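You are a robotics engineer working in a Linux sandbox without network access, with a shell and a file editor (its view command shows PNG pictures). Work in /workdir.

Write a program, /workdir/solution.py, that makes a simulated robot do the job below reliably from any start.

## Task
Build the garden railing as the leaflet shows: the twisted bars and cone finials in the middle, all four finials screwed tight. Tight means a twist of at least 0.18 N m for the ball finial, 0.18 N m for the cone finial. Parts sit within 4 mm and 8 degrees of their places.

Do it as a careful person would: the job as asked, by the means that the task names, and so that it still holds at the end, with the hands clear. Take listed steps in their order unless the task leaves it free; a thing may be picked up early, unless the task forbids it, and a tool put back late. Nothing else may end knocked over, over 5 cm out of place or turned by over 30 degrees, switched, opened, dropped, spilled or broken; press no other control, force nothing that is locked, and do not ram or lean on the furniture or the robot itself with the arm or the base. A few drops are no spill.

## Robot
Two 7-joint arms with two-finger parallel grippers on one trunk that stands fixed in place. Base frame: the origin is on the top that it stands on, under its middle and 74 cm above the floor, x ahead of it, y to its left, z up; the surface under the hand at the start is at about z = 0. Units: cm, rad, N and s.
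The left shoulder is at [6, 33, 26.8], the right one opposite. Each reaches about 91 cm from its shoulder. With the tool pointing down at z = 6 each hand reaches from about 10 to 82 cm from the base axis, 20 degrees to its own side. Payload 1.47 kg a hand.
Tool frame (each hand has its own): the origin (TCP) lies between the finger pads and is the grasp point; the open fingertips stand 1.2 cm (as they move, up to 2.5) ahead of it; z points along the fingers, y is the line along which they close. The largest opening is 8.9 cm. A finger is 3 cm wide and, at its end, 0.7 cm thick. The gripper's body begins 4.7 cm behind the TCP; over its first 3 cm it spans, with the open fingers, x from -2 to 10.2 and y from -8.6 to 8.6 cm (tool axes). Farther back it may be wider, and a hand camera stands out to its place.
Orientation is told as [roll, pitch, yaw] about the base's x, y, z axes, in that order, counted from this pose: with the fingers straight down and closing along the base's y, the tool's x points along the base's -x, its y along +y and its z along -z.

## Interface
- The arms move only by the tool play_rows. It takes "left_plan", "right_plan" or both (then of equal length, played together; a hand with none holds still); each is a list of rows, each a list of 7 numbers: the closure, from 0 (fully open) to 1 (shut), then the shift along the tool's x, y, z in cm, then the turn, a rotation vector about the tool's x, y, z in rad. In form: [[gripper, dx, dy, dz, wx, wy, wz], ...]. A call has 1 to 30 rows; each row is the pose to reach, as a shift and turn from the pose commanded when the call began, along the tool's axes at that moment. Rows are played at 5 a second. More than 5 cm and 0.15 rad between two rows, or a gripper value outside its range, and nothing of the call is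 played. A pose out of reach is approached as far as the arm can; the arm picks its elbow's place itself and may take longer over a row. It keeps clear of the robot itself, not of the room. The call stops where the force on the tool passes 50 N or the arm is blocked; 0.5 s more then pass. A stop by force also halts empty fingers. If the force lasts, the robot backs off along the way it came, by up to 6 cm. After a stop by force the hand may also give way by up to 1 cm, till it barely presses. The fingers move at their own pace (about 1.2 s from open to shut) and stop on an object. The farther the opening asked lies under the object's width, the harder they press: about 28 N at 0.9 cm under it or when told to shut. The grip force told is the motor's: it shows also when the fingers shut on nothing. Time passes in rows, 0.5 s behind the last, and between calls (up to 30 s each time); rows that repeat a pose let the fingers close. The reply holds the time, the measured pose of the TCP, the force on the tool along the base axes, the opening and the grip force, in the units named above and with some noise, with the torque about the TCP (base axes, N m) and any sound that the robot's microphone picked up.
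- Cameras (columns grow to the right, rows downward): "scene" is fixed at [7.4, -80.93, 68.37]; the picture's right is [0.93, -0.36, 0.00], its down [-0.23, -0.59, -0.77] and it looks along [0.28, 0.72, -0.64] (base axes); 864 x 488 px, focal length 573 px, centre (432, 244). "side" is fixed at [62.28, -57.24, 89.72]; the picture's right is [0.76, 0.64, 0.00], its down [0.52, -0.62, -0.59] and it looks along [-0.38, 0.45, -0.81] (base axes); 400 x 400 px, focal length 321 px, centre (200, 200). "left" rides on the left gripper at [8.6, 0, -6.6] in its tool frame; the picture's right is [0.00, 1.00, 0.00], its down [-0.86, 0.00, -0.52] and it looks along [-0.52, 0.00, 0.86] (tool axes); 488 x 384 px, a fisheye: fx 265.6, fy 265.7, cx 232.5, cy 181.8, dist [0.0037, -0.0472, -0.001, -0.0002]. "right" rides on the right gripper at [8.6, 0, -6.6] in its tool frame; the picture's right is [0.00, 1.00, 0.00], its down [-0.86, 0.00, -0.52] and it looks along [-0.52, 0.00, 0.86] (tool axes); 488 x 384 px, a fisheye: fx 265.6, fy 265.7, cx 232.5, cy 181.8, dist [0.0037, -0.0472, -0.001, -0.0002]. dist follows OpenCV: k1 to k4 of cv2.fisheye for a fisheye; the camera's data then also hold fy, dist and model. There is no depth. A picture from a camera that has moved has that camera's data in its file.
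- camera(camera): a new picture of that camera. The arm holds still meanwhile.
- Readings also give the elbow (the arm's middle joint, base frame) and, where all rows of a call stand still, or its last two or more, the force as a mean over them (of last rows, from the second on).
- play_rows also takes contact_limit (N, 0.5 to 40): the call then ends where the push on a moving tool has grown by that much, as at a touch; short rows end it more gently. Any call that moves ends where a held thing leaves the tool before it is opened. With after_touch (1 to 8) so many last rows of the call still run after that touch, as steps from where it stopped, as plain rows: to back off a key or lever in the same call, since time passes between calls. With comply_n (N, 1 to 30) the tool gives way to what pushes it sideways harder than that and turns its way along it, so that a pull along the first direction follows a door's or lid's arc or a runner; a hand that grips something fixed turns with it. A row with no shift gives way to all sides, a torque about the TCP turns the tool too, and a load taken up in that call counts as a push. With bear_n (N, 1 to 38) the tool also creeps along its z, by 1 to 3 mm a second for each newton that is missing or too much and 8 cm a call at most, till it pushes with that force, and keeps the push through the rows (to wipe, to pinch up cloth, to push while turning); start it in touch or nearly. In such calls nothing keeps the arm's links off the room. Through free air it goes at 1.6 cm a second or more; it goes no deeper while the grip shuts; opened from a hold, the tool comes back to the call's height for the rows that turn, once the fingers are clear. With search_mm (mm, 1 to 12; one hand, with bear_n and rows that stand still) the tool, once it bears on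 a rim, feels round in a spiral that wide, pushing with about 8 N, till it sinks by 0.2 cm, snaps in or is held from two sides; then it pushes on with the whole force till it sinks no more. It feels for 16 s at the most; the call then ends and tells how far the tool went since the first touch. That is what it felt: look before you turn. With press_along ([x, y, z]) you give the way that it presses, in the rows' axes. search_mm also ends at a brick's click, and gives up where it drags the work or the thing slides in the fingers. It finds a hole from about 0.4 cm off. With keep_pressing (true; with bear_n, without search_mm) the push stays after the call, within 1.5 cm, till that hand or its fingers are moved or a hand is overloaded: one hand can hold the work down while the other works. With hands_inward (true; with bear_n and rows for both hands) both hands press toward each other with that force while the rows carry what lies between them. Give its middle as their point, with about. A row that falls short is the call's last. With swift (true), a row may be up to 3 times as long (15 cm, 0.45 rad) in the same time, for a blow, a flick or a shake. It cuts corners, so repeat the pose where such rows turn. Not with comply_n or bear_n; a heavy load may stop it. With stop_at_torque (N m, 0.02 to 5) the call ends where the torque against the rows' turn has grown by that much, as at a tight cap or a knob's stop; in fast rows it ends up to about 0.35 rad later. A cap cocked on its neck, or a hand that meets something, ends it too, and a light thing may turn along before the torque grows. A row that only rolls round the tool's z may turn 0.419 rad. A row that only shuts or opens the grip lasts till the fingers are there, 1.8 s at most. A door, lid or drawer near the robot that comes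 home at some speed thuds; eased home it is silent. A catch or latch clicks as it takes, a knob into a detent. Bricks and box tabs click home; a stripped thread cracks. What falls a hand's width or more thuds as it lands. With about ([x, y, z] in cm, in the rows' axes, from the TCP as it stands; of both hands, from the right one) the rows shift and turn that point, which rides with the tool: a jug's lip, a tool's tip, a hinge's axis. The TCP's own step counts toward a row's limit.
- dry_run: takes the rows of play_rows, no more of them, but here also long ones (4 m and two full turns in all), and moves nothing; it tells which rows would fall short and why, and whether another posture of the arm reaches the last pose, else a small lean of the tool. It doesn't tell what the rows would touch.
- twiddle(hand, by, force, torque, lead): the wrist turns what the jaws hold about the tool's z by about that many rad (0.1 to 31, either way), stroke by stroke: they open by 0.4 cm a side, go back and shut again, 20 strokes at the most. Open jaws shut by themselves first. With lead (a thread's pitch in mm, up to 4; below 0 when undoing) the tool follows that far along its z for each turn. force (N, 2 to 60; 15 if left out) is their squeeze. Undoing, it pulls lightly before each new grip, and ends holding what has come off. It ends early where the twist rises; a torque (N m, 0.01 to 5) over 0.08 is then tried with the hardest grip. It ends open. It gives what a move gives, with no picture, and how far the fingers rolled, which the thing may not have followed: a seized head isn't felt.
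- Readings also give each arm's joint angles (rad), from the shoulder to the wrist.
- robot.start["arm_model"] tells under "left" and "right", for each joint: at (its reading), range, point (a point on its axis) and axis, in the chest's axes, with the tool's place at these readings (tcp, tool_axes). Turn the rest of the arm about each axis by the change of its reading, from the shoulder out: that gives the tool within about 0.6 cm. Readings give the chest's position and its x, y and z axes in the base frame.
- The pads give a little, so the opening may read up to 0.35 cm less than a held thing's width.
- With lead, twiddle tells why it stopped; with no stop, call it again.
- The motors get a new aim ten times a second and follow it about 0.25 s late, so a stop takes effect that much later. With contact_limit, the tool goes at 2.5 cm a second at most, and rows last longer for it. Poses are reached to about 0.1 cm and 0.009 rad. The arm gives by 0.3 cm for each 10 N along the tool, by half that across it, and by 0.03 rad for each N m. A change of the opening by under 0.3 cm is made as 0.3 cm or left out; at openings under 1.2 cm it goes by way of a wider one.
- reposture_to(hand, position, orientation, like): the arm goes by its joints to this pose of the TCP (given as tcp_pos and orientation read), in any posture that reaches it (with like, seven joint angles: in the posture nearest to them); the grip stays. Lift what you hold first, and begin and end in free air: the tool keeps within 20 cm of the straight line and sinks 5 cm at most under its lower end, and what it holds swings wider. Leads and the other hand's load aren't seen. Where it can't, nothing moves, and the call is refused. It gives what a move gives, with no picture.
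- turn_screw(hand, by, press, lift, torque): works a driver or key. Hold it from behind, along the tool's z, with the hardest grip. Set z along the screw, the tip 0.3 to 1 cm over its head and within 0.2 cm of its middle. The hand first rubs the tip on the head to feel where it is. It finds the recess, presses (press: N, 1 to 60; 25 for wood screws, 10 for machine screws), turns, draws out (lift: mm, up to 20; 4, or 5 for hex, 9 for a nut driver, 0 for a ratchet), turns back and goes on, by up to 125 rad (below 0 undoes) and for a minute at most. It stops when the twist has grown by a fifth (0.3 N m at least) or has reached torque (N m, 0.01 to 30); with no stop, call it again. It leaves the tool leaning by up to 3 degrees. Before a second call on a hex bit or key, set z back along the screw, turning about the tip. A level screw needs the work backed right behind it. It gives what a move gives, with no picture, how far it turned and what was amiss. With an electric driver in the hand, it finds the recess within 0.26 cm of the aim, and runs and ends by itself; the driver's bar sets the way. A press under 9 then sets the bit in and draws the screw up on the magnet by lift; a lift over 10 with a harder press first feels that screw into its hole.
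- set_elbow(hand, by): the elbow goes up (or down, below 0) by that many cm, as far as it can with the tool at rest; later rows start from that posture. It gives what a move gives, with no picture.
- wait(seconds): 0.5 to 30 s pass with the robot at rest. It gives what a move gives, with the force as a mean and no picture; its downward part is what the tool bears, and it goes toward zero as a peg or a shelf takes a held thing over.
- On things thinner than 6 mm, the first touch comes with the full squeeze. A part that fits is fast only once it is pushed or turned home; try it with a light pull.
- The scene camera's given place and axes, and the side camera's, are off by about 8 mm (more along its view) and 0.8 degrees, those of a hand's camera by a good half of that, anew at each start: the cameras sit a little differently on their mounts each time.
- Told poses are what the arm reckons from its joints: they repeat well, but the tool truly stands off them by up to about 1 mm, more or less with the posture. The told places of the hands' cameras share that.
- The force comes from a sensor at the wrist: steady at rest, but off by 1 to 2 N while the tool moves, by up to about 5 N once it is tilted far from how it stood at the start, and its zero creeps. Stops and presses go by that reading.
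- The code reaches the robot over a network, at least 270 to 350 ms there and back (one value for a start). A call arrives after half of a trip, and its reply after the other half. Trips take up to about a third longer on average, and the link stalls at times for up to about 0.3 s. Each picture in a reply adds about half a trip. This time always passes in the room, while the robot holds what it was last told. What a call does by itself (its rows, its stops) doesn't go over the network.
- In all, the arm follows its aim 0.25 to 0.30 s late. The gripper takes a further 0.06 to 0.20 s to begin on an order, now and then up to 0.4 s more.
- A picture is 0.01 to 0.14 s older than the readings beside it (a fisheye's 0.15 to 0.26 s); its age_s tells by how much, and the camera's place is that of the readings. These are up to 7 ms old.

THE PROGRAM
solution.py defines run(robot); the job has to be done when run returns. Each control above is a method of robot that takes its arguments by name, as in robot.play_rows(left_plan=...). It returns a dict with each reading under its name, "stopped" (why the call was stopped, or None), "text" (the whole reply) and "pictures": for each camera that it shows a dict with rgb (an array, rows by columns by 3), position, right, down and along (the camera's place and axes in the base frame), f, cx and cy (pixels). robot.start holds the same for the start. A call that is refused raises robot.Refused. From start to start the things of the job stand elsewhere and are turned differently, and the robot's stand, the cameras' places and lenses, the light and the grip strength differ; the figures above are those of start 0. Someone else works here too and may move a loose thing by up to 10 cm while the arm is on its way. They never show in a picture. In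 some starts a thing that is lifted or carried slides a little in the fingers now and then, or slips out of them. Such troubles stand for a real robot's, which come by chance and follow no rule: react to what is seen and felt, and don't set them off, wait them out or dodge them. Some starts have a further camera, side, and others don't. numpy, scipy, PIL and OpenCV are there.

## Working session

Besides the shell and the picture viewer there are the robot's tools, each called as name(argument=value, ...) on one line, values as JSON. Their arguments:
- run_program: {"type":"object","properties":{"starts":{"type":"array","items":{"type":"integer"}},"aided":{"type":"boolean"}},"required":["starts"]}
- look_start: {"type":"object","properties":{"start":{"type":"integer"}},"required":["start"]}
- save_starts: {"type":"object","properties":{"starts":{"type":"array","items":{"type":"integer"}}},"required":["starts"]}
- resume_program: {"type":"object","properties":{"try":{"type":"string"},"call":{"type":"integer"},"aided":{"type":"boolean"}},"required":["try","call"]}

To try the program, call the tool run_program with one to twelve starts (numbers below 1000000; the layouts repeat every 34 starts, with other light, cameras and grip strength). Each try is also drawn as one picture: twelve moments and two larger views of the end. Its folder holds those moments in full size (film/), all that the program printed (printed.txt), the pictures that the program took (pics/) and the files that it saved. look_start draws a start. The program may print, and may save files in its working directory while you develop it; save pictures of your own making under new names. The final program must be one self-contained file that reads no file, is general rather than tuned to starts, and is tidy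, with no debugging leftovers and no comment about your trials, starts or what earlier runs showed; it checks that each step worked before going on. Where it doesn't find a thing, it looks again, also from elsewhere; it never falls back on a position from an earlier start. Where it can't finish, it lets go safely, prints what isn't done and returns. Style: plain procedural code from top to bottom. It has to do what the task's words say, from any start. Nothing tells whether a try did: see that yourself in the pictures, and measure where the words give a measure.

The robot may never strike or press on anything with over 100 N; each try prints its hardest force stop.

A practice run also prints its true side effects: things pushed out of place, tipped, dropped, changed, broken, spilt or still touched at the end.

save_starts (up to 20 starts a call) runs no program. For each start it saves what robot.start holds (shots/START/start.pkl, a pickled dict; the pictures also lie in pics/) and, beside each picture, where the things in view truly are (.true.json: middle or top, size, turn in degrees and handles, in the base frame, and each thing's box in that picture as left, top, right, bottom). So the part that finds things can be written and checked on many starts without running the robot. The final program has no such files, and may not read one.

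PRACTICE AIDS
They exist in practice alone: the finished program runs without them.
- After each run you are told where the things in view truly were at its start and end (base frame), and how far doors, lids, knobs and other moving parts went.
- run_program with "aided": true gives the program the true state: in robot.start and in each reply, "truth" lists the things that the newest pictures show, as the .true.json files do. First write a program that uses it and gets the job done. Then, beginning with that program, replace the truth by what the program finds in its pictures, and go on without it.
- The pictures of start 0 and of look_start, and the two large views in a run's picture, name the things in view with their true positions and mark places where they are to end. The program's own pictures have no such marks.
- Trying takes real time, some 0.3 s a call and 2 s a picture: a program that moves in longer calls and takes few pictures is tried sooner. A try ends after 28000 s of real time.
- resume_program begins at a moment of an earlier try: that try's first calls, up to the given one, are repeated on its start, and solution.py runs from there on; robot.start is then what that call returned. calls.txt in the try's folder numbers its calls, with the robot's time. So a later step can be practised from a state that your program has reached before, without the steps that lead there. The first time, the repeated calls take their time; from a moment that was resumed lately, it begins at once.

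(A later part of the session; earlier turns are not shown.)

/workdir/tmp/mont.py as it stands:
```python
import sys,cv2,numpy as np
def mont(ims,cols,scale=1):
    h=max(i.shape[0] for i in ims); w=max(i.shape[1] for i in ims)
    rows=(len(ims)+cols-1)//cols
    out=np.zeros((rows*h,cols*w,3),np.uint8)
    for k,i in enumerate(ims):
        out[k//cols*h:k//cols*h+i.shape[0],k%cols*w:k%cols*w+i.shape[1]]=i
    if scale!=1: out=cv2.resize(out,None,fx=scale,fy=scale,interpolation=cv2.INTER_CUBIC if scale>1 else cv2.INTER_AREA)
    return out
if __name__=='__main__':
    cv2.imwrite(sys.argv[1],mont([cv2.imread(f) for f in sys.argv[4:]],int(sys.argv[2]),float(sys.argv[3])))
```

```bash
cd /workdir; sed -n 371,740p dev/p5_steps.py
```

```text
def held_height(hold):
    return held_pose(hold)[2, 3]


def lower(hold, height, step=0.08, limit=2.5):
    """Lowers the held part till its foot is at this height. Returns whether it touched something before."""
    hand = hold["hand"]
    touched = slide(hand, raised(S["aim"][hand], height - held_height(hold)), step=step, contact_limit=limit)
    check_hold()
    return bool(touched)


def lift(hold, height):
    slide(hold["hand"], raised(S["aim"][hold["hand"]], height - held_height(hold)), step=1.0)
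    check_hold()


def shift_to(hold, spot, height, step=0.1):
    """Shifts the held part till its foot is over the spot at this height. Returns whether it touched something before."""
    miss = np.r_[spot, height] - held_pose(hold)[:3, 3]
    touched = slide(hold["hand"], shifted(S["aim"][hold["hand"]], miss), step=step, contact_limit=3)
    check_hold()
    return bool(touched)


def measure_held(hold, views):
    """Fits the part's pose in the fingers anew: how it has swung, and how it has slid unless that has been felt."""
    kind = hold["kind"]
    views = [without(view, drawn(besides())) for view in views]
    about, back = hold["held"] @ pose((0, 0, hold["height"])), pose((0, 0, -hold["height"]))

    def best(starts, depth, pitch):
        fits = []
        for slid, swung in starts:
            start = nudged(about, (0, 0, -slid, 0, swung, 0))
            x, quality = fit(lambda x: [(view, view["tool"] @ nudged(start, x) @ back) for view in views],
                             SHAPES["bar end" if kind in BARS else kind],
                             (*[0.1 if kind in BARS else 0.3] * 2, depth, 0.01, pitch, 0.01 if kind in RAILS else 1e-4))
            debug("held", kind, slid, swung, x, round(quality, 2))
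            fits.append((quality - 0.01 * slid - 0.3 * abs(swung), x + (0, 0, -slid, 0, swung, 0), nudged(start, x) @ back))
        return max(fits, key=lambda entry: entry[0])

    if kind not in BARS:
        quality, x, held = best([(0, swung) for swung in (0, 0.15, -0.15)[:1 + 2 * (kind in RAILS)]], 0.3, 0.05)
        if abs(x[2]) < 0.4 or hold.get("gauged"):
            quality, x, held = best([(0, x[4] * (kind in RAILS))], 1e-4, 0.05 if kind in RAILS or abs(x[4]) > 0.07 else 0.003)
    elif gap_now(hold["hand"]) < 1.0 and not hold.get("gauged"):
        quality, x, held = best([(slid, 0) for slid in (0, 1.5, 3, 4.5)], 1.0, 0.003)
    else:
        quality, x, held = best([(0, swung) for swung in (0, 0.05, -0.05, 0.12, -0.12, 0.2, -0.2)], 1e-4, 0.05)
    if quality > 0.25:
        hold["held"] = held


def measure_seat(hold, views, x):
    """Fits the railing anew, and returns the frame of the foot as it is best taken for this seat."""
    kind = hold["kind"]
    views = [without(view, [(SHAPES[kind], view["tool"] @ hold["held"])]) for view in views]
    if not find_railing(views):
        raise Astray("the railing is not where it was")
    if kind in BARS:
        return fit_pose([without(view, drawn(besides(S["foot"]))) for view in views], SHAPES["foot"], foot(),
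                        (0.2, 0.2, 0, 0, 0, 0.02), (3, 2, 2))[0]
    if kind in FINIALS:
        top = joined([(SHAPES[thing["kind"]], thing["seat"]) for thing in built() if thing["kind"] not in BARS])
        found, quality = fit_pose(views, top, foot(), (0.15, 0.15, 0, 0, 0, 0.01), (3, 2, 2))
        debug("top", (inverse(foot()) @ found)[:2, 3], round(quality, 2))
        return found
    shifts = []
    for place in (-4, 4) if kind in RAILS else (x,):
        pin = foot() @ pose((place, 0, SOCKET_FLOOR))
        found, quality = fit_pose(views, SHAPES["pin"], pin, (0.15, 0.15, 0, 0, 0, 0), (4, 3, 2, 2))
        debug("pin", (inverse(pin) @ found)[:2, 3], round(quality, 2))
        shifts += [found[:3, 3] - pin[:3, 3]] * (quality > 0.4)
    return shifted(foot(), np.mean(shifts, 0)) if shifts else foot()


def sight(hold, x, spin):
    """Looks at the held part and its seat from two sides. Returns the seat."""
    hand, kind, views = hold["hand"], hold["kind"], []
    for spot in sightings(foot() @ flat_pose(x, 0, hover_z(kind), spin) @ inverse(hold["held"])):
        if slide(hand, spot, contact_limit=6):
            lift(hold, held_height(hold) + 2)
        pause()
        views.append(look(hand))
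    check_hold()
    measure_held(hold, views)
    return measure_seat(hold, views, x) @ flat_pose(x, 0, SEAT_Z[kind], spin)


def come_over(hold, seat, entry):
    """Brings the held part's foot down to just over the rim of a seat. Returns whether it touched something before."""
    hand = hold["hand"]
    slide(hand, raised(seat, max(held_height(hold), entry + 1.3) - seat[2, 3]) @ inverse(hold["held"]))
    for height, step in ((entry + 0.9, 0.2), (entry + 0.3, 0.1)):
        if shift_to(hold, seat[:2, 3], height, step):
            return True
    debug("over", (inverse(seat) @ held_pose(hold))[:2, 3])
    return False


def gauge(hold, seat):
    """Touches the rim of the seat with the part, a little off its middle, to learn how low the part is in the fingers."""
    hand, entry = hold["hand"], entry_z(hold["kind"])
    across = S["aim"][hand][:3, 1]
    aside = across * np.copysign(0.9 if hold["kind"] in BARS else 0.6, across @ (foot() - seat)[:3, 3])
    if come_over(hold, shifted(seat, aside), entry):
        lift(hold, held_height(hold) + 0.5)
    if lower(hold, min(held_height(hold) - 1.0, entry - 0.6), 0.06, 2):
        slid = held_height(hold) - entry
        debug("gauge", round(slid, 2), reading(hand, "contact_force"))
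        hold.update(held=shifted(hold["held"], -slid * tool_now(hand)[2, :3]), gauged=True)
    lift(hold, hover_z(hold["kind"]))


def press(hold, rolls=(0, 0, 0), **how):
    """Bears down on the held part while it is turned about its axis by these angles."""
    hand, part = hold["hand"], S["aim"][hold["hand"]] @ hold["held"]
    play(hand, [part @ flat_pose(0, 0, 0, roll) @ inverse(hold["held"]) for roll in rolls],
         bear_n=5, press_along=[float(v) for v in -S["aim"][hand][2, :3]], **how)
    say(f"press {held_height(hold):.2f}", hand)
    check_hold()


def hop_in(hold, seat, entry):
    """Sets a bar's end lightly on one spot after another, the likeliest first, till it goes into the hole."""
    spots = np.stack(np.meshgrid(*[np.linspace(-0.4, 0.4, 33)] * 2), -1)
    chance = sum(weight * np.exp(-0.5 * (spots ** 2).sum(2) / spread ** 2) for weight, spread in ((1, 0.07), (0.06, 0.16)))
    for _ in range(8):
        if entry - 0.45 < held_height(hold) < entry - 0.1:
            lower(hold, entry - 0.8, limit=5)
        if held_height(hold) < entry - 0.45:
            return
        chance[abs(spots - (inverse(seat) @ held_pose(hold))[:2, 3]).max(2) < 0.06] *= 0.1
        aim = spots[np.unravel_index(cv2.blur(chance, (5, 5)).argmax(), chance.shape)]
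        chance[abs(spots - aim).max(2) < 0.06] *= 0.6
        lift(hold, entry + 0.8)
        shift_to(hold, apply(seat, (*aim, 0))[:2], entry + 0.3)
        lower(hold, entry - 0.8)
        debug("hop", aim, (inverse(seat) @ held_pose(hold))[:2, 3], round(held_height(hold) - entry, 2))


def enter(hold, seat, entry):
    """Lowers the held part over the rim of its seat, feeling for the way in if need be. Returns whether it went in."""
    kind = hold["kind"]
    inside = entry - (0.11 if kind in FINIALS else 0.45)
    early = come_over(hold, seat, entry)
    tr(kind, seat[:3, 3])
    if not early:
        lower(hold, entry - 0.8, 0.06 if kind in FINIALS else 0.08)
    say(f"in {held_height(hold) - entry:.2f}", hold["hand"])
    if early or held_height(hold) > entry + 0.3:
        hold["gauged"] = False
        return False
    if kind in BARS:
        hop_in(hold, seat, entry)
    elif held_height(hold) > inside:
        press(hold, search_mm=3)
    return held_height(hold) < inside


def push_home(hold):
    """Lowers a part that has entered its seat as far as it goes. Returns whether that is all the way."""
    kind = hold["kind"]
    wiggle = np.array([1, 0, -1, 0, 1, 0, -1, 0]) * (0.01 if kind in RAILS else 0.1)
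    for help_it in ({"search_mm": 2}, {"rolls": wiggle}, None):
        lower(hold, SEAT_Z[kind] - 0.4, 0.2, 5)
        say(f"down {held_height(hold) - SEAT_Z[kind]:.2f}", hold["hand"])
        if held_height(hold) < SEAT_Z[kind] + 0.35:
            return True
        if help_it:
            press(hold, **help_it)
    return False


def screw(hand, kind, axis):
    """Turns a finial that sits on its pin until it twice resists the full twist. Returns whether it did."""
    yaw, height, stops = heading(-tool_now(hand)[:2, 0]), TURNING_TIPS[kind] + tip_ahead(GRIPS[kind][1]), 0
    label("screw")
    for _ in range(16):
        reply = keep(S["robot"].twiddle(hand=hand, by=6.2, force=15, torque=TWIST, lead=0.1))
        S["aim"][hand], S["closure"][hand], S["hold"] = tool_now(hand), 1 - gap_now(hand) / OPEN, None
        say("twiddle", hand)
        if reply["stopped"] and "torque asked" not in reply["stopped"]:
            return False
        stops = stops + 1 if reply["stopped"] else 0
        if stops == 2:
            return True
        slide(hand, tool_pose((*axis, height + 0.3), yaw), step=0.2, contact_limit=6)
        slide(hand, raised(S["aim"][hand], height + 0.08 * stops - tool_now(hand)[2, 3]), step=0.1, contact_limit=6)
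    return False


def leave_seat(hand, width):
    set_gap(hand, width + 1.6)
    S["hold"] = None
    slide(hand, raised(S["aim"][hand], max(PIN_TOP + 9.5 - S["aim"][hand][2, 3], 0)))


def screw_again(thing, x):
    """Comes down on a finial that was left on its pin, and screws it on. Returns whether it got tight."""
    kind, width = thing["kind"], GRIPS[thing["kind"]][1]
    held = pose((0, 0, TURNING_TIPS[kind] + tip_ahead(width) + 0.3 - THREAD_START), DOWNWARD)
    options = [dict(option, path=[raised(option["path"][-1], 7), *option["path"][3:]]) for option in seatings(kind, held, x)]
    for hand in (S["busy"], other(S["busy"])):
        employ(hand)
        set_gap(hand, width + 1.6)
        option = go(choose(hand, options, width + 1.6, skip=[thing]))
        if option:
            tight = not slide(hand, option["path"][-1], step=0.3, contact_limit=5) and screw(hand, kind, option["path"][-1][:2, 3])
            leave_seat(hand, width)
            return tight
    return False


def inspect(kind, x):
    """Looks at a seat from the side. Returns the pose of the part that is there, or None."""
    model, best = SHAPES[kind], (None, 0.36)
    if kind in BARS:
        model = dict(model, points=np.maximum(model["points"], (-1, -1, 9)))
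    label("check " + kind)
    yaws = sorted(heading(foot()[:3, 1]) + np.array([0, 0.5, -0.5, np.pi, np.pi + 0.5, np.pi - 0.5]),
                  key=lambda yaw: abs(wrap(yaw - heading(-S["aim"][S["busy"]][:2, 0]))))
    for first in (0, 3):
        for view in view_at(apply(foot(), (x, 0, 18)), (22, 27, 33), np.roll(yaws, first), (-0.3, 0)):
            best = max([best, *seat_fits(view, kind, model, x)], key=lambda entry: entry[1])
        tr(kind, apply(foot(), (x, 0, SEAT_Z[kind])))
        if best[0] is not None:
            break
    return best[0]


def seat_fits(view, kind, model, x):
    """Poses and merits of a part that is in its seat, or stuck above it."""
    fit_railing([without(view, [(SHAPES[kind], foot() @ pose((x, 0, SEAT_Z[kind])))])], foot())
    fits = []
    for rise in (0, 0.7, 1.4, 2.1, 2.8, 3.5):
        frame, quality = fit_pose([view], model, foot() @ pose((x, 0, SEAT_Z[kind] + rise)),
                                  (0.05, 0.05, 0.3, 0, 0.02 * (kind in RAILS), 0), (4, 3, 2, 2))
        fits.append((frame, quality - 0.1 * (rise > 0)))
    debug("check", kind, [(round(frame[2, 3] - SEAT_Z[kind], 2), round(quality, 2)) for frame, quality in fits])
    return fits


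def bring_in(hold, x, option):
    """Measures the held part and its seat, and enters the one in the other."""
    kind = hold["kind"]
    for attempt in range(5):
        before = foot()
        seat = sight(hold, x, option["spin"])
        if apart(before, foot())[0] > 1.5:
            option = carry(hold, seatings(kind, hold["held"], x))
            continue
        if not hold.get("gauged") and (attempt or kind in BARS + FINIALS):
            gauge(hold, seat)
            seat = sight(hold, x, option["spin"])
        seat = seat @ flat_pose(0, 0, 0, (0, 0, 0.1, -0.1, 0)[attempt] * (kind in BARS))
        if enter(hold, seat, entry_z(kind)):
            return
        lift(hold, hover_z(kind))
    blame(option)
    raise Astray(f"the {NAMES[kind]} does not go in")


def put(hold, x):
    """Carries the held part to its seat, fixes it there and lets go. Returns whether it felt right."""
    hand, kind = hold["hand"], hold["kind"]
    label("put " + kind)
    option = carry(hold, seatings(kind, hold["held"], x))
    try:
        bring_in(hold, x, option)
        fixed = screw(hand, kind, held_pose(hold)[:2, 3]) if kind in FINIALS else push_home(hold)
    except Astray:
        if gap_now(hand) > EMPTY:
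            raise
        fixed = False
    leave_seat(hand, hold["width"])
    hold["thing"]["pose"] = foot() @ pose((x, 0, SEAT_Z[kind]))
    return fixed


def confirm(thing, x, fixed):
    """Checks a part that was put in its seat, and counts it as built if it is right. Returns whether it is."""
    kind, found = thing["kind"], inspect(thing["kind"], x)
    for _ in range(2 * (kind in FINIALS)):
        if found is not None and not fixed:
            fixed, found = screw_again(thing, x), inspect(kind, x)
    if found is None:
        print(f"The {NAMES[kind]} does not show in its seat; looking for it on the table.")
        forget(thing)
        survey(kind)
        forget(*[each for each in loose(kind) if fixed and apart(each["pose"], thing["pose"])[0] < 1.5])
        if not (fixed and missing(kind)):
            return False
        found = thing["pose"]
        S["things"].append(thing)
    thing["pose"] = found
    thing.pop("stowed", None)
    if abs(found[2, 3] - SEAT_Z[kind]) < (0.6 if fixed else 0.3) and (fixed or kind not in FINIALS):
        thing["seat"] = flat_pose(x, 0, SEAT_Z[kind], 0)
        move_foot(foot())
    elif kind in FINIALS:
        raise Stuck(f"the {NAMES[kind]} does not get tight")
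    return "seat" in thing


# ---------------------------------------------------------------- the job

def build_in(kind, x):
    """Does one step of the leaflet, looking the table over again whenever something has gone astray."""
    stale = False
    for _ in range(20):
        thing = None
        try:
            if stale or not loose(kind):
                survey(kind)
                stale = False
            if not loose(kind):
                raise Stuck(f"no loose {NAMES[kind]} is found")
            thing, plan = plan_step(kind, x)
            debug("PLAN", kind, x, plan["hand"], round(plan["score"], 1), round(plan["cost"], 1), "stop" * ("places" in plan), "rough" * ("rough" in plan), thing["pose"][:3, 3], round(lean(thing["pose"]), 2))
            hold = take(thing, plan)
            if hold and "places" in hold:
                set_down(hold)
            elif hold and confirm(thing, x, put(hold, x)):
                return
        except Astray as trouble:
            print(f"{trouble}; looking again")
            debug("ASTRAY", trouble)
            dev_count()
            give_back()
            forget(thing)
            stale = True
    raise Stuck(f"the {NAMES[kind]} cannot be fitted")


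def get_bearings():
    for _ in range(3):
        try:
            return first_survey()
        except Astray as trouble:
            print(f"{trouble}; looking again")
    raise Stuck("the foot rail is not found")


def run(robot):
    robot = Spy(robot)
    S.clear()
    S.update(robot=robot, reply=robot.start, arm={}, things=[], room=[], failed=[], doubts=[], hold=None, busy="left", dice=np.random.default_rng(0),
             mount={hand: np.zeros(6) for hand in HANDS}, parked=dict.fromkeys(HANDS, False), closure=dict.fromkeys(HANDS, 0.0))
    S["aim"] = {hand: tool_now(hand) for hand in HANDS}
    load_arms(robot.start)
    todo = list(STEPS)
    try:
        get_bearings()
        while todo:
            build_in(*todo[0])
            del todo[0]
        print("The railing is built and all four finials are tight.")
    except Stuck as trouble:
        give_back()
        print(f"Stopped: {trouble}. Not done: {', '.join(NAMES[kind] for kind, _ in todo)}.")
    finally:
        dev_save()
    for hand in (S["busy"], other(S["busy"])):
        park(hand)
```

```bash
cd /workdir; cat tmp/ev.sh tmp/lg.sh; cat tmp/env.py; for s in 217 218 220 223 224; do echo "== $s"; grep -B2 "ASTRAY the knuckle is not" runs/018_start$s/log.txt | cut -c1-200; done
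```

```text
#!/bin/bash
# key events of a run
grep -E "PLAN|ASTRAY|DROP|found|TRUE|bad grip|landed|short of|MOVE|option failed|refused|no route" runs/$1/log.txt | awk -v a=${2:-0} -v b=${3:-99999} '{t=substr($1,2)+0; if(t>=a&&t<=b)print}' | cut -c1-${4:-150}
#!/bin/bash
# lg.sh run_start from to [width]
grep -v -e identify -e parked -e "] rail " -e "] block" -e "] bar " -e calibrate /workdir/runs/$1/log.txt | sed 's/np.float64//g; s/  */ /g' | awk -F'[][ ]' -v a=${2:-0} -v b=${3:-99999} '$2>=a && $2<=b' | cut -c1-${4:-170}
import sys,pickle
sys.path.insert(0,'/workdir/tmp')
src=''.join(open(f'/workdir/dev/{n}').read() for n in open('/workdir/dev/parts.txt').read().split())
exec(src)
from mont import mont
def load(run):
    d=pickle.load(open(f'/workdir/runs/{run}/data.pkl' if not run.endswith('pkl') else run,'rb')); S.clear(); S.update(d['S'])
    import glob
    files=[f for f in sorted(glob.glob(f'/workdir/runs/{run}/pics/*.png'),key=lambda f:int(f.split('/')[-1].split('_')[0])) if not f.split('/')[-1].startswith('000')]
    for p,f in zip(d['pics'],files): p['file']=f
    return d
def rgb_of(p): return p['rgb'] if 'rgb' in p else cv2.imread(p['file'])[:,:,::-1].copy()
def view_of(p):
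    v=dict(p,rgb=rgb_of(p)); v['dist']=[float(k) for k in v['dist']]; v['image']=cv2.GaussianBlur(np.float32(v['rgb']),(0,0),.6); v['free']=np.ones(v['image'].shape[:2],np.uint8)
    if v['hand']: remount(v)
    return v
def overlay(v,items,box=None,sc=3,g=.7):
    x0,y0,x1,y1=box or (0,0,v['rgb'].shape[1],v['rgb'].shape[0])
    im=np.uint8(255*(v['rgb'][y0:y1,x0:x1,::-1]/255.)**g); im=cv2.resize(im,None,fx=sc,fy=sc,interpolation=cv2.INTER_CUBIC)
    for it in items:
        if isinstance(it,np.ndarray): px=project(v,it)
        else:
            m=outline(v,apply(it[1],it[0]['points']),it[0])
            if not m: continue
            px=m[3]
        for p in px:
            q=((p-(x0,y0)+.5)*sc-.5)
            if abs(q).max()<1e4: cv2.circle(im,(int(q[0]*16),int(q[1]*16)),16,(0,255,0),-1,cv2.LINE_AA,4)
    return im
def save(ims,cols): cv2.imwrite('/workdir/tmp/a.png',mont(ims,cols,1))
def truths(d):
    allt={}
    for T in [d['start'].get('truth',[])]+[p['truth'] or [] for p in d['pics']]:
        for t in T: allt[t['name'],tuple(np.round(np.array(t['centre'])/2)) if t['name'] not in ('foot rail','railing leaflet','bar block','rail rest') else 0]=t
    out=[]
    for t in allt.values():
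        if not any(u['name']==t['name'] and norm(np.array(u['centre'])-t['centre'])<1 for u in out): out.append(t)
    return out
SURVEY=[136,137,138,139,140,141,142,144,145,153,157,158]
KIND={'foot rail':'foot','plain bar':'plain','twisted bar':'twisted','copper knuckle':'knuckle','straight rail':'straight','scrolled rail':'scrolled','ball finial':'ball','cone finial':'cone','bar block':'block','rail rest':'rest','railing leaflet':'leaflet'}
HALF={'foot':2.3,'plain':9.5,'twisted':9.5,'knuckle':1.5,'straight':.4,'scrolled':1.6,'ball':1.95,'cone':2.75,'block':2,'rest':.6,'leaflet':13.3}
LOG=[]
def debug(*a): LOG.append(a)
def compare(things,T):
    out=[]
    for t in things:
        grp=[g for g in (RAILS,BARS,('knuckle',),FINIALS) if t['kind'] in g]
        if not grp: continue
        C=[u for u in T if KIND[u['name']] in grp[0]]
        if not C: out.append(t['kind'][:3]+'?'); continue
        mid=apply(t['pose'],(0,0,HALF[t['kind']])); u=min(C,key=lambda u:norm(mid-u['centre']))
        e=mid-u['centre']; tl=np.degrees(lean(t['pose'])); dt=abs(tl-u['tilt'])
        if t['kind'] in('knuckle','straight'): dt=min(dt,abs(180-tl-u['tilt']))
        bad=norm(e)>.6 or dt>15 or KIND[u['name']]!=t['kind']
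        out.append((bad,f"{'BAD ' if bad else ''}{t['kind'][:3]}{'/'+u['name'][:3] if KIND[u['name']]!=t['kind'] else ''} e{norm(e[:2]):.1f},{e[2]:.1f} t{tl:.0f}/{u['tilt']}"))
    return out
== 217
[1773 p195] refit knuckle [ 0.021  0.003 -0.   ] 0.0 0.76 0.93 0.5
[1776 p196] refit knuckle [ 0.048 -0.068  0.   ] 0.0 0.73 0.92 0.0
[1776 p196] ASTRAY the knuckle is not where it was
--
[2113 p230] PLAN knuckle 12.0 left -0.2 3.3 stop rough [22.735 -9.045  0.   ] 0.0
[2132 p231] refit knuckle [ 0.02   0.038 -0.   ] 0.0 0.4 0.92 0.5
[2132 p231] ASTRAY the knuckle is not where it was
== 218
[1077 p110] PLAN knuckle 4.0 left 5.7 0   [32.469 -1.115 15.561] 0.08
[1105 p111] refit knuckle [ 0.256 -0.05  -0.   ] 0.08 0.77 0.87 -0.2
[1105 p111] ASTRAY the knuckle is not where it was
--
[1394 p144] PLAN knuckle 12.0 left 5.6 0   [24.795 -1.873 15.558] 0.04
[1404 p145] refit knuckle [ 0.232  0.011 -0.   ] 0.04 0.66 0.87 -0.2
[1404 p145] ASTRAY the knuckle is not where it was
--
[1620 p176] PLAN knuckle 12.0 left 5.7 0   [40.798 -0.588 15.478] 0.05
[1647 p177] refit knuckle [ 0.346 -0.04  -0.   ] 0.05 0.42 0.79 -0.2
[1647 p177] ASTRAY the knuckle is not where it was
== 220
[2018 p224] refit knuckle [-0.056 -0.005 -0.   ] 0.0 0.87 0.93 0.5
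[2021 p225] refit knuckle [-1.083 -0.437  0.   ] 0.0 0.05 0.0 -0.0
[2021 p225] ASTRAY the knuckle is not where it was
--
[2482 p283] PLAN knuckle -4.0 right 5.3 0   [ 14.141 -12.158  15.535] 0.0
[2502 p284] refit knuckle [ 0.084 -0.04  -0.   ] 0.0 0.72 0.86 -0.2
[2502 p284] ASTRAY the knuckle is not where it was
== 223
== 224
[859 p81] refit knuckle [ 0.122  0.077 -0.   ] 0.0 0.67 0.92 0.5
[863 p82] refit knuckle [-0.037  0.003 -0.   ] 0.0 0.72 0.89 0.0
[863 p82] ASTRAY the knuckle is not where it was
--
[1025 p107] PLAN knuckle 12.0 right 5.4 0   [26.887 -5.305 15.723] 0.1
[1049 p108] refit knuckle [ 0.163  0.022 -0.   ] 0.1 0.38 0.8 -0.2
[1049 p108] ASTRAY the knuckle is not where it was
--
[1550 p169] PLAN knuckle 12.0 right 5.6 0   [ 26.867 -13.287  15.494] 0.04
[1575 p170] refit knuckle [-0.037  0.008 -0.   ] 0.04 0.71 0.85 0.03
[1575 p170] ASTRAY the knuckle is not where it was
```

```bash
cd /workdir; grep -E "PLAN|ASTRAY|DROP|found|in place|stock|check|bar |block" runs/018_start216/log.txt | cut -c1-220 | sed -n 1,140p
```

```text
[34 p8] block 0.83
[34 p8] bar twisted -7.5 0.86
[34 p8] bar plain -2.5 0.94
[34 p8] bar twisted 2.5 0.8
[34 p8] bar plain 7.5 0.85
[34 p8] found scrolled 0.84 [ 50.629 -29.485   1.414] 0.02
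[34 p8] found straight 0.81 [ 46.225 -25.939   1.403] 0.03
[34 p8] found knuckle 0.98 [37.948 -1.95   1.5  ] 0.0
[34 p8] found knuckle 0.96 [ 24.954 -38.525   1.5  ] 0.0
[34 p8] found knuckle 0.96 [ 8.735 -9.07   1.5  ] 0.0
[34 p8] found knuckle 0.94 [ 14.437 -39.406   1.5  ] 0.0
[34 p8] found ball 0.81 [19.594 23.636  2.   ] 0.0
[34 p8] found ball 0.8 [33.17  22.611  2.   ] 0.0
[34 p8] found cone 0.79 [14.265  9.753  1.304] 1.76
[34 p8] found cone 0.78 [22.946 37.05   1.304] 1.76
[112 p20] block 0.91
[124 p22] bar twisted -7.5 0.81
[124 p22] bar plain -2.5 0.8
[124 p22] bar twisted 2.5 0.78
[124 p22] bar plain 7.5 0.91
[181 p30] block 0.85
[181 p30] bar twisted -7.5 0.74
[181 p30] bar plain -2.5 0.79
[181 p30] bar twisted 2.5 0.68
[181 p30] bar plain 7.5 0.85
[181 p30] found straight 0.78 [ 46.225 -25.917   1.653] 0.01
[181 p30] found scrolled 0.78 [ 50.631 -29.339   1.627] 0.03
[181 p30] found knuckle 1.06 [37.973 -2.011  1.5  ] 0.0
[181 p30] found knuckle 0.99 [ 25.021 -38.446   1.5  ] 0.0
[181 p30] found knuckle 0.99 [ 14.532 -39.372   1.5  ] 0.0
[181 p30] found knuckle 0.99 [ 8.862 -9.077  1.5  ] 0.0
[181 p30] found ball 0.86 [33.181 22.569  2.   ] 0.0
[181 p30] found ball 0.85 [19.62  23.529  2.   ] 0.0
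[181 p30] found cone 0.85 [22.907 37.027  1.304] 1.76
[181 p30] found cone 0.84 [14.328  9.741  1.304] 1.76
[243 p35] block 0.87
[243 p35] bar twisted -7.5 0.66
[243 p35] bar plain -2.5 0.8
[243 p35] bar twisted 2.5 0.67
[243 p35] bar plain 7.5 0.8
[243 p35] found straight 0.77 [ 46.205 -25.909   1.653] 0.04
[243 p35] found scrolled 0.59 [ 50.494 -30.252   3.03 ] 2.75
[243 p35] found knuckle 1.06 [37.973 -2.012  1.5  ] 0.0
[243 p35] found knuckle 0.99 [ 25.023 -38.448   1.5  ] 0.0
[243 p35] found knuckle 0.99 [ 8.862 -9.078  1.5  ] 0.0
[243 p35] found knuckle 0.99 [ 14.533 -39.37    1.5  ] 0.0
[243 p35] found ball 0.87 [19.627 23.51   2.   ] 0.0
[243 p35] found ball 0.86 [33.208 22.603  2.   ] 0.0
[243 p35] found cone 0.85 [22.894 37.047  1.304] 1.76
[243 p35] found cone 0.81 [14.318  9.735  1.304] 1.76
[290 p37] block 0.87
[290 p37] bar twisted -7.5 0.66
[290 p37] bar plain -2.5 0.8
[290 p37] bar twisted 2.5 0.67
[290 p37] bar plain 7.5 0.79
[290 p37] found straight 0.77 [ 46.205 -25.908   1.654] 0.04
[290 p37] found scrolled 0.63 [ 50.577 -29.369   1.911] 0.41
[290 p37] found knuckle 1.06 [37.973 -2.012  1.5  ] 0.0
[290 p37] found knuckle 1.0 [ 25.023 -38.451   1.5  ] 0.0
[290 p37] found knuckle 0.99 [ 8.863 -9.078  1.5  ] 0.0
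[290 p37] found knuckle 0.99 [ 14.531 -39.373   1.5  ] 0.0
[290 p37] found ball 0.87 [19.638 23.496  2.   ] 0.0
[290 p37] found cone 0.86 [22.903 37.039  1.304] 1.76
[290 p37] found ball 0.86 [33.208 22.602  2.   ] 0.0
[290 p37] found cone 0.81 [14.321  9.734  1.304] 1.76
[290 p37] stock lea[66.6 -2.8  0. ] foo[26.3 -9.3  0. ] twi[42.5 27.6  0.8] pla[43.  22.6  0.8] twi[43.7 17.7  0.8] pla[44.5 12.7  0.8] blo[43.5 20.1  0. ] str[ 46.2 -25.9   1.3] scr[ 50.7 -29.4   1.5] knu[38. -2.  0.] k
[290 p37] PLAN twisted -4.0 left 7.2 0   [42.537 27.6    0.8  ] 0.0
[328 p38]    TRUE twisted bar [42.5, 27.6, 10.3] [0.8, 19.8] -82.0 0
[342 p38] DROP twisted 1.0 [21.04 -8.84 48.08]
[347 p38] ASTRAY the part has left the fingers
[385 p46] in place plain 0.32
[385 p46] in place twisted 0.35
[385 p46] in place plain 0.32
[385 p46] in place straight 0.79
[385 p46] in place scrolled 0.75
[385 p46] in place knuckle 0.83
[385 p46] in place knuckle 0.81
[385 p46] in place knuckle 0.77
[385 p46] in place knuckle 0.8
[385 p46] in place ball 0.76
[385 p46] in place cone 0.77
[385 p46] in place ball 0.77
[385 p46] in place cone 0.73
[488 p62] block 0.79
[488 p62] bar twisted -7.5 0.19
[488 p62] bar plain -2.5 0.82
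[488 p62] bar twisted 2.5 0.53
[488 p62] bar plain 7.5 0.74
[488 p62] found straight 0.77 [ 46.224 -25.907   1.609] 0.07
[488 p62] found scrolled 0.73 [ 50.617 -29.347   1.631] 0.04
[488 p62] found twisted 0.67 [20.77  -8.462  8.871] 0.02
[488 p62] found knuckle 1.03 [ 8.911 -9.082  1.5  ] 0.0
[488 p62] found knuckle 1.02 [ 25.036 -38.464   1.5  ] 0.0
[488 p62] found knuckle 1.02 [ 14.516 -39.365   1.5  ] 0.0
[488 p62] found knuckle 1.01 [37.997 -1.914  1.5  ] 0.0
[488 p62] found ball 0.88 [19.584 23.539  2.   ] 0.0
[488 p62] found cone 0.87 [22.917 37.049  1.304] 1.76
[488 p62] found ball 0.86 [33.198 22.611  2.   ] 0.0
[488 p62] found cone 0.71 [14.359  9.76   1.304] 1.76
[488 p62]    TRUE twisted bar [20.8, -8.5, 9.5] [0.0, 19.0] 178.0 0
[536 p66] block 0.79
[536 p66] bar twisted -7.5 0.16
[536 p66] bar plain -2.5 0.83
[536 p66] bar twisted 2.5 0.52
[536 p66] bar plain 7.5 0.74
[536 p66] found straight 0.77 [ 46.221 -25.909   1.623] 0.05
[536 p66] found scrolled 0.74 [ 50.617 -29.347   1.63 ] 0.04
[536 p66] found twisted 0.68 [20.731 -8.501  8.003] 0.0
[536 p66] found knuckle 1.03 [ 8.911 -9.082  1.5  ] 0.0
[536 p66] found knuckle 1.02 [ 25.036 -38.464   1.5  ] 0.0
[536 p66] found knuckle 1.02 [ 14.516 -39.364   1.5  ] 0.0
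[536 p66] found knuckle 1.01 [38.001 -1.95   1.5  ] 0.0
[536 p66] found ball 0.87 [19.6   23.511  2.   ] 0.0
[536 p66] found ball 0.87 [33.205 22.613  2.   ] 0.0
[536 p66] found cone 0.87 [22.926 37.045  1.304] 1.76
[536 p66] found cone 0.7 [14.36   9.752  1.304] 1.76
[536 p66]    TRUE twisted bar [20.8, -8.5, 9.5] [0.0, 19.0] 178.0 0
[566 p67] block 0.79
[566 p67] bar twisted -7.5 0.16
[566 p67] bar plain -2.5 0.83
[566 p67] bar twisted 2.5 0.53
[566 p67] bar plain 7.5 0.75
[566 p67] found straight 0.77 [ 46.221 -25.909   1.624] 0.04
[566 p67] found scrolled 0.74 [ 50.617 -29.347   1.63 ] 0.04
[566 p67] found twisted 0.68 [20.741 -8.492  8.003] 0.0
[566 p67] found knuckle 1.03 [ 8.911 -9.082  1.5  ] 0.0
[566 p67] found knuckle 1.02 [ 25.036 -38.464   1.5  ] 0.0
[566 p67] found knuckle 1.02 [ 14.516 -39.364   1.5  ] 0.0
[566 p67] found knuckle 1.01 [38.001 -1.95   1.5  ] 0.0
[566 p67] found ball 0.87 [19.597 23.512  2.   ] 0.0
[566 p67] found cone 0.87 [22.912 37.037  1.304] 1.76
[566 p67] found ball 0.87 [33.206 22.613  2.   ] 0.0
[566 p67] found cone 0.71 [14.361  9.757  1.304] 1.76
[566 p67]    TRUE twisted bar [20.8, -8.5, 9.5] [0.0, 19.0] 178.0 0
[566 p67] stock lea[66.6 -2.8  0. ] foo[26.3 -9.3  0. ] res[ 46.2 -25.9   0. ] pla[43.2 22.6  0.8] twi[43.7 17.6  0.8] pla[44.4 12.7  0.8] blo[43.5 20.1  0. ] str[ 46.2 -25.9   1.2] scr[ 50.6 -29.3   1.2] twi[20.7 -8.5  
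[566 p67] PLAN twisted -4.0 left 7.4 0   [20.749 -8.458  0.003] 0.0
[604 p68]    TRUE twisted bar [20.8, -8.5, 9.5] [0.0, 19.0] 178.0 0
[658 p72]    TRUE twisted bar [26.2, -13.3, 14.4] [4.9, 23.9] 88.0 1
[671 p73] check twisted [(np.float64(0.01), 0.57), (np.float64(0.46), 0.37), (np.float64(1.6), 0.34), (np.float64(1.88), 0.33), (np.float64(2.57), 0.24), (np.float64(3.57), 0.19)]
[671 p73]    TRUE twisted bar [26.2, -13.3, 10.7] [1.2, 20.2] 88.0 0
```

```bash
cd /workdir; cat > tmp/k.sh <<'E'
#!/bin/bash
# k.sh run_start from to [pattern] [width]
grep -E "${4:-PLAN|ASTRAY|DROP|bad grip|landed|short of|option failed|refused|no route|check|stock}" /workdir/runs/$1/log.txt | sed 's/np.float64//g; s/  */ /g' | awk -F'[][ ]' -v a=${2:-0} -v b=${3:-99999} '$2>=a && $2<=b' | cut -c1-${5:-170}
E
chmod +x tmp/k.sh; tmp/k.sh 018_start216 660 1700 'PLAN|ASTRAY|DROP|bad grip|landed|short of|found (twi|pla)|TRUE (twi|pla)|check|railing|MOVE|in place (twi|pla)' 200
```

```text
[671 p73] railing [-0.002 0.006] 0.89
[671 p73] check twisted [((0.01), 0.57), ((0.46), 0.37), ((1.6), 0.34), ((1.88), 0.33), ((2.57), 0.24), ((3.57), 0.19)]
[671 p73] TRUE twisted bar [26.2, -13.3, 10.7] [1.2, 20.2] 88.0 0
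[671 p73] PLAN twisted 4.0 left 6.7 0 [43.726 17.646 0.8 ] 0.01
[682 p74] TRUE twisted bar [43.9, 17.7, 10.3] [0.8, 19.8] -82.0 0
[694 p74] DROP twisted 0.76 [33.69 1.47 44.06]
[699 p74] ASTRAY the part has left the fingers
[733 p82] railing [ 0.042 -0.054] 0.89
[733 p82] in place plain 0.28
[733 p82] in place plain 0.27
[835 p98] found twisted 0.71 [ 31.44 -10.489 0.75 ] 1.57
[835 p98] found twisted 0.57 [ 26.51 -13.564 8.745] 0.12
[835 p98] TRUE twisted bar [31.8, -12.0, 0.7] [0.0, 1.5] -167.0 90
[835 p98] TRUE twisted bar [31.8, -12.0, 0.7] [0.0, 1.5] -167.0 90
[882 p102] found twisted 0.7 [ 26.256 -13.3 9.142] 0.0
[882 p102] found twisted 0.65 [ 31.417 -10.501 0.859] 1.57
[882 p102] TRUE twisted bar [31.8, -12.0, 0.7] [0.0, 1.5] -167.0 90
[882 p102] TRUE twisted bar [31.8, -12.0, 0.7] [0.0, 1.5] -167.0 90
[913 p103] found twisted 0.7 [ 26.262 -13.298 9.133] 0.0
[913 p103] found twisted 0.65 [ 31.428 -10.544 0.887] 1.57
[913 p103] TRUE twisted bar [31.8, -12.0, 0.7] [0.0, 1.5] -167.0 90
[913 p103] TRUE twisted bar [31.8, -12.0, 0.7] [0.0, 1.5] -167.0 90
[913 p103] PLAN twisted 4.0 left 7.4 0 [ 26.272 -13.302 1.133] 0.0
[955 p104] TRUE twisted bar [31.8, -12.0, 0.7] [0.0, 1.5] -167.0 90
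[974 p106] railing [-0.068 0.048] 0.75
[986 p106] MOVE [26.31, -6.21, 19.25] [-0.003, 0.016, 3.108] F [-0.7, -0.7, -1.4] gap 1.19
[997 p108] railing [0.008 0.002] 0.86
[1006 p108] TRUE twisted bar [31.8, -12.0, 0.7] [0.0, 1.5] -167.0 90
[1020 p109] railing [-0.022 0.028] 0.95
[1020 p109] check twisted [((-0.02), 0.62), ((0.27), 0.4), ((1.4), 0.33), ((1.78), 0.38), ((2.46), 0.29), ((3.47), 0.19)]
[1020 p109] TRUE twisted bar [31.8, -12.0, 0.7] [0.0, 1.5] -167.0 90
[1020 p109] PLAN plain -12.0 left 6.8 0 [44.461 12.792 0.8 ] 0.01
[1032 p110] TRUE plain bar [44.6, 12.7, 10.3] [0.8, 19.8] -82.0 0
[1054 p112] railing [ 0.023 -0.001] 0.76
[1066 p112] MOVE [25.77, -20.48, 19.3] [-0.002, 0.019, 3.105] F [-0.9, -0.4, -1.4] gap 1.19
[1077 p114] railing [ 0.002 -0.012] 0.85
[1086 p114] TRUE plain bar [25.8, -21.3, 14.4] [4.9, 24.0] -2.0 1
[1099 p115] railing [-0.092 0.053] 0.83
[1099 p115] check plain [((-0.04), 0.86), ((0.45), 0.61), ((1.4), 0.38), ((2.2), 0.32), ((2.82), 0.25), ((3.58), 0.21)]
[1099 p115] TRUE plain bar [25.9, -21.3, 10.7] [1.2, 20.2] -2.0 0
[1099 p115] PLAN plain 12.0 left 7.0 0 [43.152 22.619 0.8 ] 0.0
[1110 p116] TRUE plain bar [43.2, 22.6, 10.3] [0.8, 19.8] -82.0 0
[1122 p116] DROP plain 0.29 [40.09 16.66 27.97]
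[1126 p116] ASTRAY the part has left the fingers
[1162 p124] railing [ 0.134 -0.113] 0.91
[1162 p124] in place twisted 0.69
[1256 p139] found plain 0.84 [28.576 11.549 0.6 ] 1.57
[1256 p139] found twisted 0.63 [26.627 -5.313 8.885] 0.04
[1256 p139] found twisted 0.53 [30.905 -8.028 0.75 ] 1.57
[1256 p139] TRUE plain bar [27.1, 11.1, 0.6] [0.0, 1.2] 155.0 90
[1256 p139] TRUE twisted bar [31.8, -12.0, 0.7] [0.0, 1.5] -167.0 90
[1256 p139] TRUE twisted bar [31.8, -12.0, 0.7] [0.0, 1.5] -167.0 90
[1319 p144] found plain 0.9 [28.521 11.487 0.6 ] 1.57
[1319 p144] found twisted 0.56 [30.849 -8.104 0.75 ] 1.57
[1319 p144] TRUE plain bar [27.1, 11.1, 0.6] [0.0, 1.2] 155.0 90
[1319 p144] TRUE twisted bar [31.8, -12.0, 0.7] [0.0, 1.5] -167.0 90
[1319 p144] PLAN plain 12.0 left 5.5 0 [36.1 14.048 0.6 ] 1.57
[1360 p146] TRUE plain bar [27.1, 11.1, 0.6] [0.0, 1.2] 155.0 90
[1382 p148] railing [ 0. -0.] 0.0
[1382 p148] railing [-9.494 24.842] 0.15
[1382 p148] ASTRAY the railing is not where it was
[1400 p148] MOVE [26.09, 10.65, 3.09] [0.001, 0.545, -2.813] F [-1.0, 0.3, -1.3] gap 1.19
[1400 p148] landed 0.03 [26.09, 10.65, 3.09] [0.001, 0.545, -2.813] F [-1.0, 0.3, -1.3] gap 1.19
[1437 p156] railing [0.006 0.006] 0.9
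[1437 p156] in place twisted 0.71
[1437 p156] found plain 0.86 [28.576 11.441 0.6 ] 1.57
[1437 p156] found twisted 0.68 [26.441 -5.239 9.235] 0.06
[1437 p156] TRUE plain bar [27.2, 11.0, 0.6] [0.0, 1.2] -161.0 90
[1437 p156] TRUE twisted bar [31.8, -12.0, 0.7] [0.0, 1.5] -167.0 90
[1458 p159] found plain 0.9 [28.588 11.484 0.6 ] 1.57
[1458 p159] found twisted 0.63 [ 28.158 -10.629 0.75 ] 1.57
[1458 p159] TRUE plain bar [27.2, 11.0, 0.6] [0.0, 1.2] -161.0 90
[1458 p159] TRUE twisted bar [31.8, -12.0, 0.7] [0.0, 1.5] -167.0 90
[1476 p159] MOVE [27.38, -10.73, 16.36] [0.061, -0.021, 0.298] F [-0.6, -11.0, 25.7] gap 8.91
[1477 p159] MOVE [26.92, -10.77, 18.47] [0.007, -0.002, 0.293] F [-0.2, -1.2, 0.8] gap 8.88
[1491 p161] found plain 0.9 [28.592 11.489 0.6 ] 1.57
[1491 p161] found twisted 0.53 [ 28.706 -11.998 0.75 ] 1.57
[1491 p161] TRUE plain bar [27.2, 11.0, 0.6] [0.0, 1.2] -161.0 90
[1491 p161] TRUE twisted bar [32.0, -12.0, 0.7] [-0.2, 1.7] -169.0 90
[1510 p162] found plain 0.9 [28.595 11.491 0.6 ] 1.57
[1510 p162] TRUE plain bar [27.2, 11.0, 0.6] [0.0, 1.2] -161.0 90
[1510 p162] PLAN plain 12.0 right 5.6 0 [36.159 14.094 0.6 ] 1.57
[1533 p163] ASTRAY the plain bar is not where it was
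[1567 p171] railing [-0.051 -0.298] 0.06
[1567 p171] railing [15.859 0.969] 0.81
[1567 p171] in place twisted 0.22
[1567 p171] found twisted 0.8 [ 32.366 -10.066 0.75 ] 1.57
[1567 p171] found plain 0.76 [27.163 23.164 0.6 ] 1.57
[1567 p171] found twisted 0.5 [47.97 20.138 3.733] 1.65
[1567 p171] TRUE twisted bar [32.8, -11.5, 0.7] [-0.2, 1.6] -162.0 90
[1567 p171] TRUE plain bar [25.7, 23.3, 0.6] [0.0, 1.2] 89.0 90
[1567 p171] TRUE twisted bar [26.4, 10.5, 10.7] [1.2, 20.2] 83.0 0
[1606 p176] found twisted 0.71 [ 32.389 -10.132 0.75 ] 1.57
[1606 p176] found plain 0.62 [27.121 23.608 0.6 ] 1.57
[1606 p176] TRUE twisted bar [32.8, -11.5, 0.7] [-0.2, 1.6] -163.0 90
[1606 p176] TRUE plain bar [25.6, 23.7, 0.6] [0.0, 1.3] 87.0 90
[1633 p179] found twisted 0.71 [ 32.388 -10.129 0.75 ] 1.57
[1633 p179] found twisted 0.66 [26.477 11.276 10.732] 0.23
[1633 p179] found plain 0.65 [27.077 23.593 0.6 ] 1.57
[1633 p179] TRUE twisted bar [32.8, -11.5, 0.7] [-0.2, 1.6] -163.0 90
[1633 p179] TRUE twisted bar [26.1, 11.0, 10.7] [1.2, 20.2] 84.0 0
[1633 p179] TRUE plain bar [25.6, 23.7, 0.6] [0.0, 1.3] 87.0 90
[1666 p182] found twisted 0.71 [ 32.39 -10.133 0.75 ] 1.57
[1666 p182] found twisted 0.72 [26.024 10.894 8.6 ] 0.01
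[1666 p182] found plain 0.7 [27.065 23.597 0.6 ] 1.57
[1666 p182] TRUE twisted bar [32.8, -11.5, 0.7] [-0.2, 1.6] -163.0 90
[1666 p182] TRUE twisted bar [26.1, 11.0, 10.7] [1.2, 20.2] 84.0 0
[1666 p182] TRUE plain bar [25.6, 23.7, 0.6] [0.0, 1.3] 87.0 90
[1666 p182] PLAN plain 12.0 left -6.2 4.4 stop rough [35.057 23.228 0.6 ] 1.57
```

```bash
cd /workdir; for s in 219 222 221 225; do echo "=== $s"; tmp/k.sh 018_start$s 0 9999 'PLAN|ASTRAY|DROP|bad grip|landed|short of|no route|option failed' 130 | head -60; done
```

```text
=== 219
[225 p34] PLAN twisted -4.0 right 7.1 0 [46.91 20.052 0.8 ] 0.01
[274 p35] DROP twisted 0.71 [33.06 -7.1 48.34]
[279 p35] no route
[279 p35] ASTRAY the part has left the fingers
[326 p45] PLAN twisted -4.0 left 7.2 0 [48.754 29.907 0.8 ] 0.0
[412 p51] PLAN twisted 4.0 right 4.1 0.0 stop rough [ 31.555 -13.216 0.589] 1.38
[449 p53] landed 0.30 [34.09, 4.41, 2.56] [0.002, 0.002, 3.138] F [-0.3, 0.1, -2.1] gap 1.44
[462 p55] PLAN twisted 4.0 right 7.0 0 [25.83 4.325 0.75 ] 1.57
[488 p57] DROP twisted 0.22 [34.83 2.55 26.57]
[493 p57] no route
[493 p57] ASTRAY the part has left the fingers
[548 p67] short of ['twisted']
[605 p72] short of ['twisted']
[645 p76] no route
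[645 p76] option failed [-4.437 22.125 26.815] 2.2478057861328127
=== 222
[242 p34] PLAN twisted -4.0 right 7.1 0 [39.558 20.735 0.8 ] 0.0
[296 p35] DROP twisted 0.32 [35.4 13.19 41.62]
[301 p35] no route
[301 p35] ASTRAY the part has left the fingers
[499 p58] short of ['twisted']
[650 p66] short of ['twisted']
[822 p75] short of ['twisted']
[970 p84] short of ['twisted']
[1117 p93] PLAN twisted -4.0 right 6.5 0 [37.111 10.927 0.801] 0.03
[1458 p124] PLAN twisted 4.0 right 6.0 0 [ 43.66 -28.837 6.256] 1.61
[1511 p126] bad grip [44.86, -42.5, 6.96] [-0.005, 1.0, -1.538] F [0.5, -0.4, -1.1] gap 0.0
[1515 p126] ASTRAY the twisted bar cannot be gripped as planned
=== 221
[271 p35] PLAN twisted -4.0 right 6.6 0 [ 70.335 -14.877 0.8 ] 0.01
[378 p41] PLAN twisted 4.0 right 5.2 1.2 [ 80.041 -17.094 0.8 ] 0.0
[404 p42] option failed [42.635 17.953 24.601] 1.9828886023690244
[404 p42] ASTRAY there is no way for the twisted bar
[628 p69] PLAN twisted 4.0 right 4.6 1.2 [ 80.097 -17.078 0.8 ] 0.0
[728 p75] PLAN plain -12.0 right 7.0 0 [ 65.416 -13.454 0.8 ] 0.0
[813 p81] PLAN plain 12.0 right 5.9 1.2 [ 75.151 -15.891 0.8 ] 0.0
[897 p87] PLAN straight 0.0 right 6.5 0 [24.056 -8.263 1.261] 0.04
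[954 p92] PLAN knuckle -12.0 right 5.7 0 [18.399 7.458 0. ] 0.0
[1017 p97] PLAN knuckle -4.0 right 5.7 0 [ 36.581 -20.626 0. ] 0.0
[1072 p102] PLAN knuckle 4.0 right 4.2 1.2 [8.915 0.472 0. ] 0.0
[1134 p107] PLAN knuckle 12.0 left 3.3 1.2 [ 6.706 -13.764 0. ] 0.0
[1199 p112] PLAN scrolled 0.0 left 1.0 2.0 stop rough [ 6.662 16.599 0.045] 0.02
[1209 p112] no route
[1209 p112] option failed [ 2.022 15.123 10.419] 0.4428131103515627
[1209 p112] PLAN scrolled 0.0 left 0.6 0 [ 6.662 16.599 0.045] 0.02
[1240 p114] DROP scrolled 0.42 [17.63 -0.22 11.09]
[1246 p114] no route
[1246 p114] ASTRAY the part has left the fingers
[1425 p140] PLAN scrolled 0.0 left 2.9 0.0 stop rough [20.344 -5.778 1.597] 1.61
[1469 p142] no route
[1469 p142] option failed [29.526 29.157 6.207] 0.719069683012135
[1485 p142] landed 0.29 [34.0, -21.02, 2.5] [0.751, 0.002, 3.142] F [0.2, 0.8, -3.5] gap 0.8 hardest press of base, trunk or arm s
[1600 p157] PLAN scrolled 0.0 left 3.9 0.0 stop rough [ 34.682 -23.042 1.344] 1.5
[1635 p159] bad grip [34.55, -23.5, 3.49] [0.138, 0.004, -0.009] F [0.1, 0.3, 0.2] gap 3.55 hardest press of base, trunk or arm so
[1638 p159] ASTRAY the scrolled rail cannot be gripped as planned
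[1775 p184] PLAN scrolled 0.0 left 4.0 0.0 stop rough [ 34.51 -22.964 1.242] 1.51
[1831 p186] landed 0.22 [43.04, -5.99, 2.47] [0.747, 0.0, 1.569] F [0.9, -0.2, -4.6] gap 0.8 hardest press of base, trunk or arm s
[1964 p205] PLAN scrolled 0.0 left 2.5 0.0 stop rough [40.846 -6.371 1.232] 1.54
[1997 p207] no route
[1997 p207] option failed [29.455 29.052 6.29 ] 0.8020448180760811
[2010 p207] landed 0.20 [33.95, -20.97, 2.49] [-0.751, -0.004, 0.002] F [0.5, 1.1, -2.9] gap 0.8 hardest press of base, trunk or a
[2132 p225] PLAN scrolled 0.0 left 6.6 0 [ 33.207 -21.452 0.127] 0.1
[2208 p230] PLAN cone -4.0 left 5.7 0 [75.193 14.84 0. ] 0.0
[2229 p232] DROP cone 0.18 [71.39 14.19 17.29]
[2234 p232] no route
[2234 p232] ASTRAY the part has left the fingers
[2376 p255] PLAN cone -4.0 left 3.3 0 stop [55.579 -3.651 1.699] 1.76
[2436 p257] landed -0.07 [45.25, 0.6, 2.49] [0.0, 1.121, -2.095] F [0.0, -1.6, 0.7] gap 2.69 hardest press of base, trunk or arm s
[2440 p257] PLAN cone -4.0 left 6.6 0 [46. 2. 0.] 0.0
[2465 p259] DROP cone 0.98 [34.93 16.69 25.21]
[2470 p259] no route
[2470 p259] ASTRAY the part has left the fingers
[2596 p280] short of ['cone']
[2747 p295] short of ['straight', 'scrolled', 'knuckle', 'cone']
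[2776 p296] no route
[2776 p296] option failed [ -4.437 -20.875 26.815] 4.422761033622044
[2776 p296] no route
[2776 p296] option failed [ -8.575 -20.875 33.662] 5.653335762023926
[2786 p296] option failed [ 6.586 -20.289 28.762] 1.292662811279297
[2876 p305] short of ['straight', 'scrolled', 'knuckle', 'cone']
[3018 p316] short of ['scrolled', 'knuckle', 'cone']
[3147 p326] short of ['straight', 'scrolled', 'knuckle', 'cone']
[3284 p337] PLAN cone -4.0 left 2.4 2.2 stop rough [74.028 11.647 1.699] 1.76
=== 225
[252 p33] PLAN twisted -4.0 left 7.2 0 [43.953 22.429 0.8 ] 0.0
[299 p34] DROP twisted 0.6 [45.55 -0.87 42.32]
[304 p34] no route
[304 p34] ASTRAY the part has left the fingers
[522 p60] PLAN twisted -4.0 left 7.4 0 [43.805 -7.063 0.002] 0.0
[630 p66] PLAN twisted 4.0 left 6.7 0 [41.494 12.69 0.8 ] 0.01
[654 p67] DROP twisted 0.39 [37. 2.67 44.2 ]
[659 p67] no route
[659 p67] ASTRAY the part has left the fingers
[841 p92] PLAN twisted 4.0 left 4.5 0.0 stop rough [35.069 -0.384 0.588] 1.37
[897 p94] landed 0.20 [30.11, -1.03, 2.49] [0.0, 0.0, 2.616] F [-0.2, -1.0, -2.4] gap 1.45
[928 p98] option failed [30.204 0.254 14.924] 6.04194116973877
[1078 p112] PLAN twisted 4.0 left 7.3 0 [44.986 22.757 0.8 ] 0.01
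[1110 p113] ASTRAY the twisted bar is not where it was
[1317 p139] short of ['twisted']
[1497 p149] short of ['twisted', 'cone']
[1678 p159] short of ['twisted', 'cone']
[1892 p171] PLAN twisted 4.0 left 7.2 0 [41.296 13.651 0.803] 0.05
[1934 p172] ASTRAY the twisted bar is not where it was
[2157 p198] PLAN twisted 4.0 left 6.8 0 [21.416 2.195 1.168] 0.1
[2326 p206] PLAN plain -12.0 left 7.4 0 [39.441 16.094 0.8 ] 0.02
```

```bash
cd /workdir; python tmp/pics.py 018_start216 146,147 2 1.3; cat tmp/pics.py | head -30
```

```text
exec(open('/workdir/tmp/env.py').read())
import re
d=load(sys.argv[1]); ims=[]
box=tuple(map(int,sys.argv[5].split(','))) if len(sys.argv)>5 else (0,0,488,384); g=float(sys.argv[6]) if len(sys.argv)>6 else .8
sel=sys.argv[2]
for i,p in enumerate(d['pics']):
    if (i in eval(f'list(np.r_[{sel}])') if re.match(r'^[\d,:]+$',sel) else re.search(sel,p['label'])):
        im=np.uint8(255*(rgb_of(p)[box[1]:box[3],box[0]:box[2],::-1]/255.)**g); im=cv2.resize(im,None,fx=float(sys.argv[4]),fy=float(sys.argv[4]),interpolation=cv2.INTER_AREA if float(sys.argv[4])<1 else cv2.INTER_CUBIC)
        cv2.putText(im,f"{i} {p['hand'][0]} {p['label']}",(3,14),0,.5,(0,0,255),1); ims.append(im)
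save(ims,int(sys.argv[3]))
```

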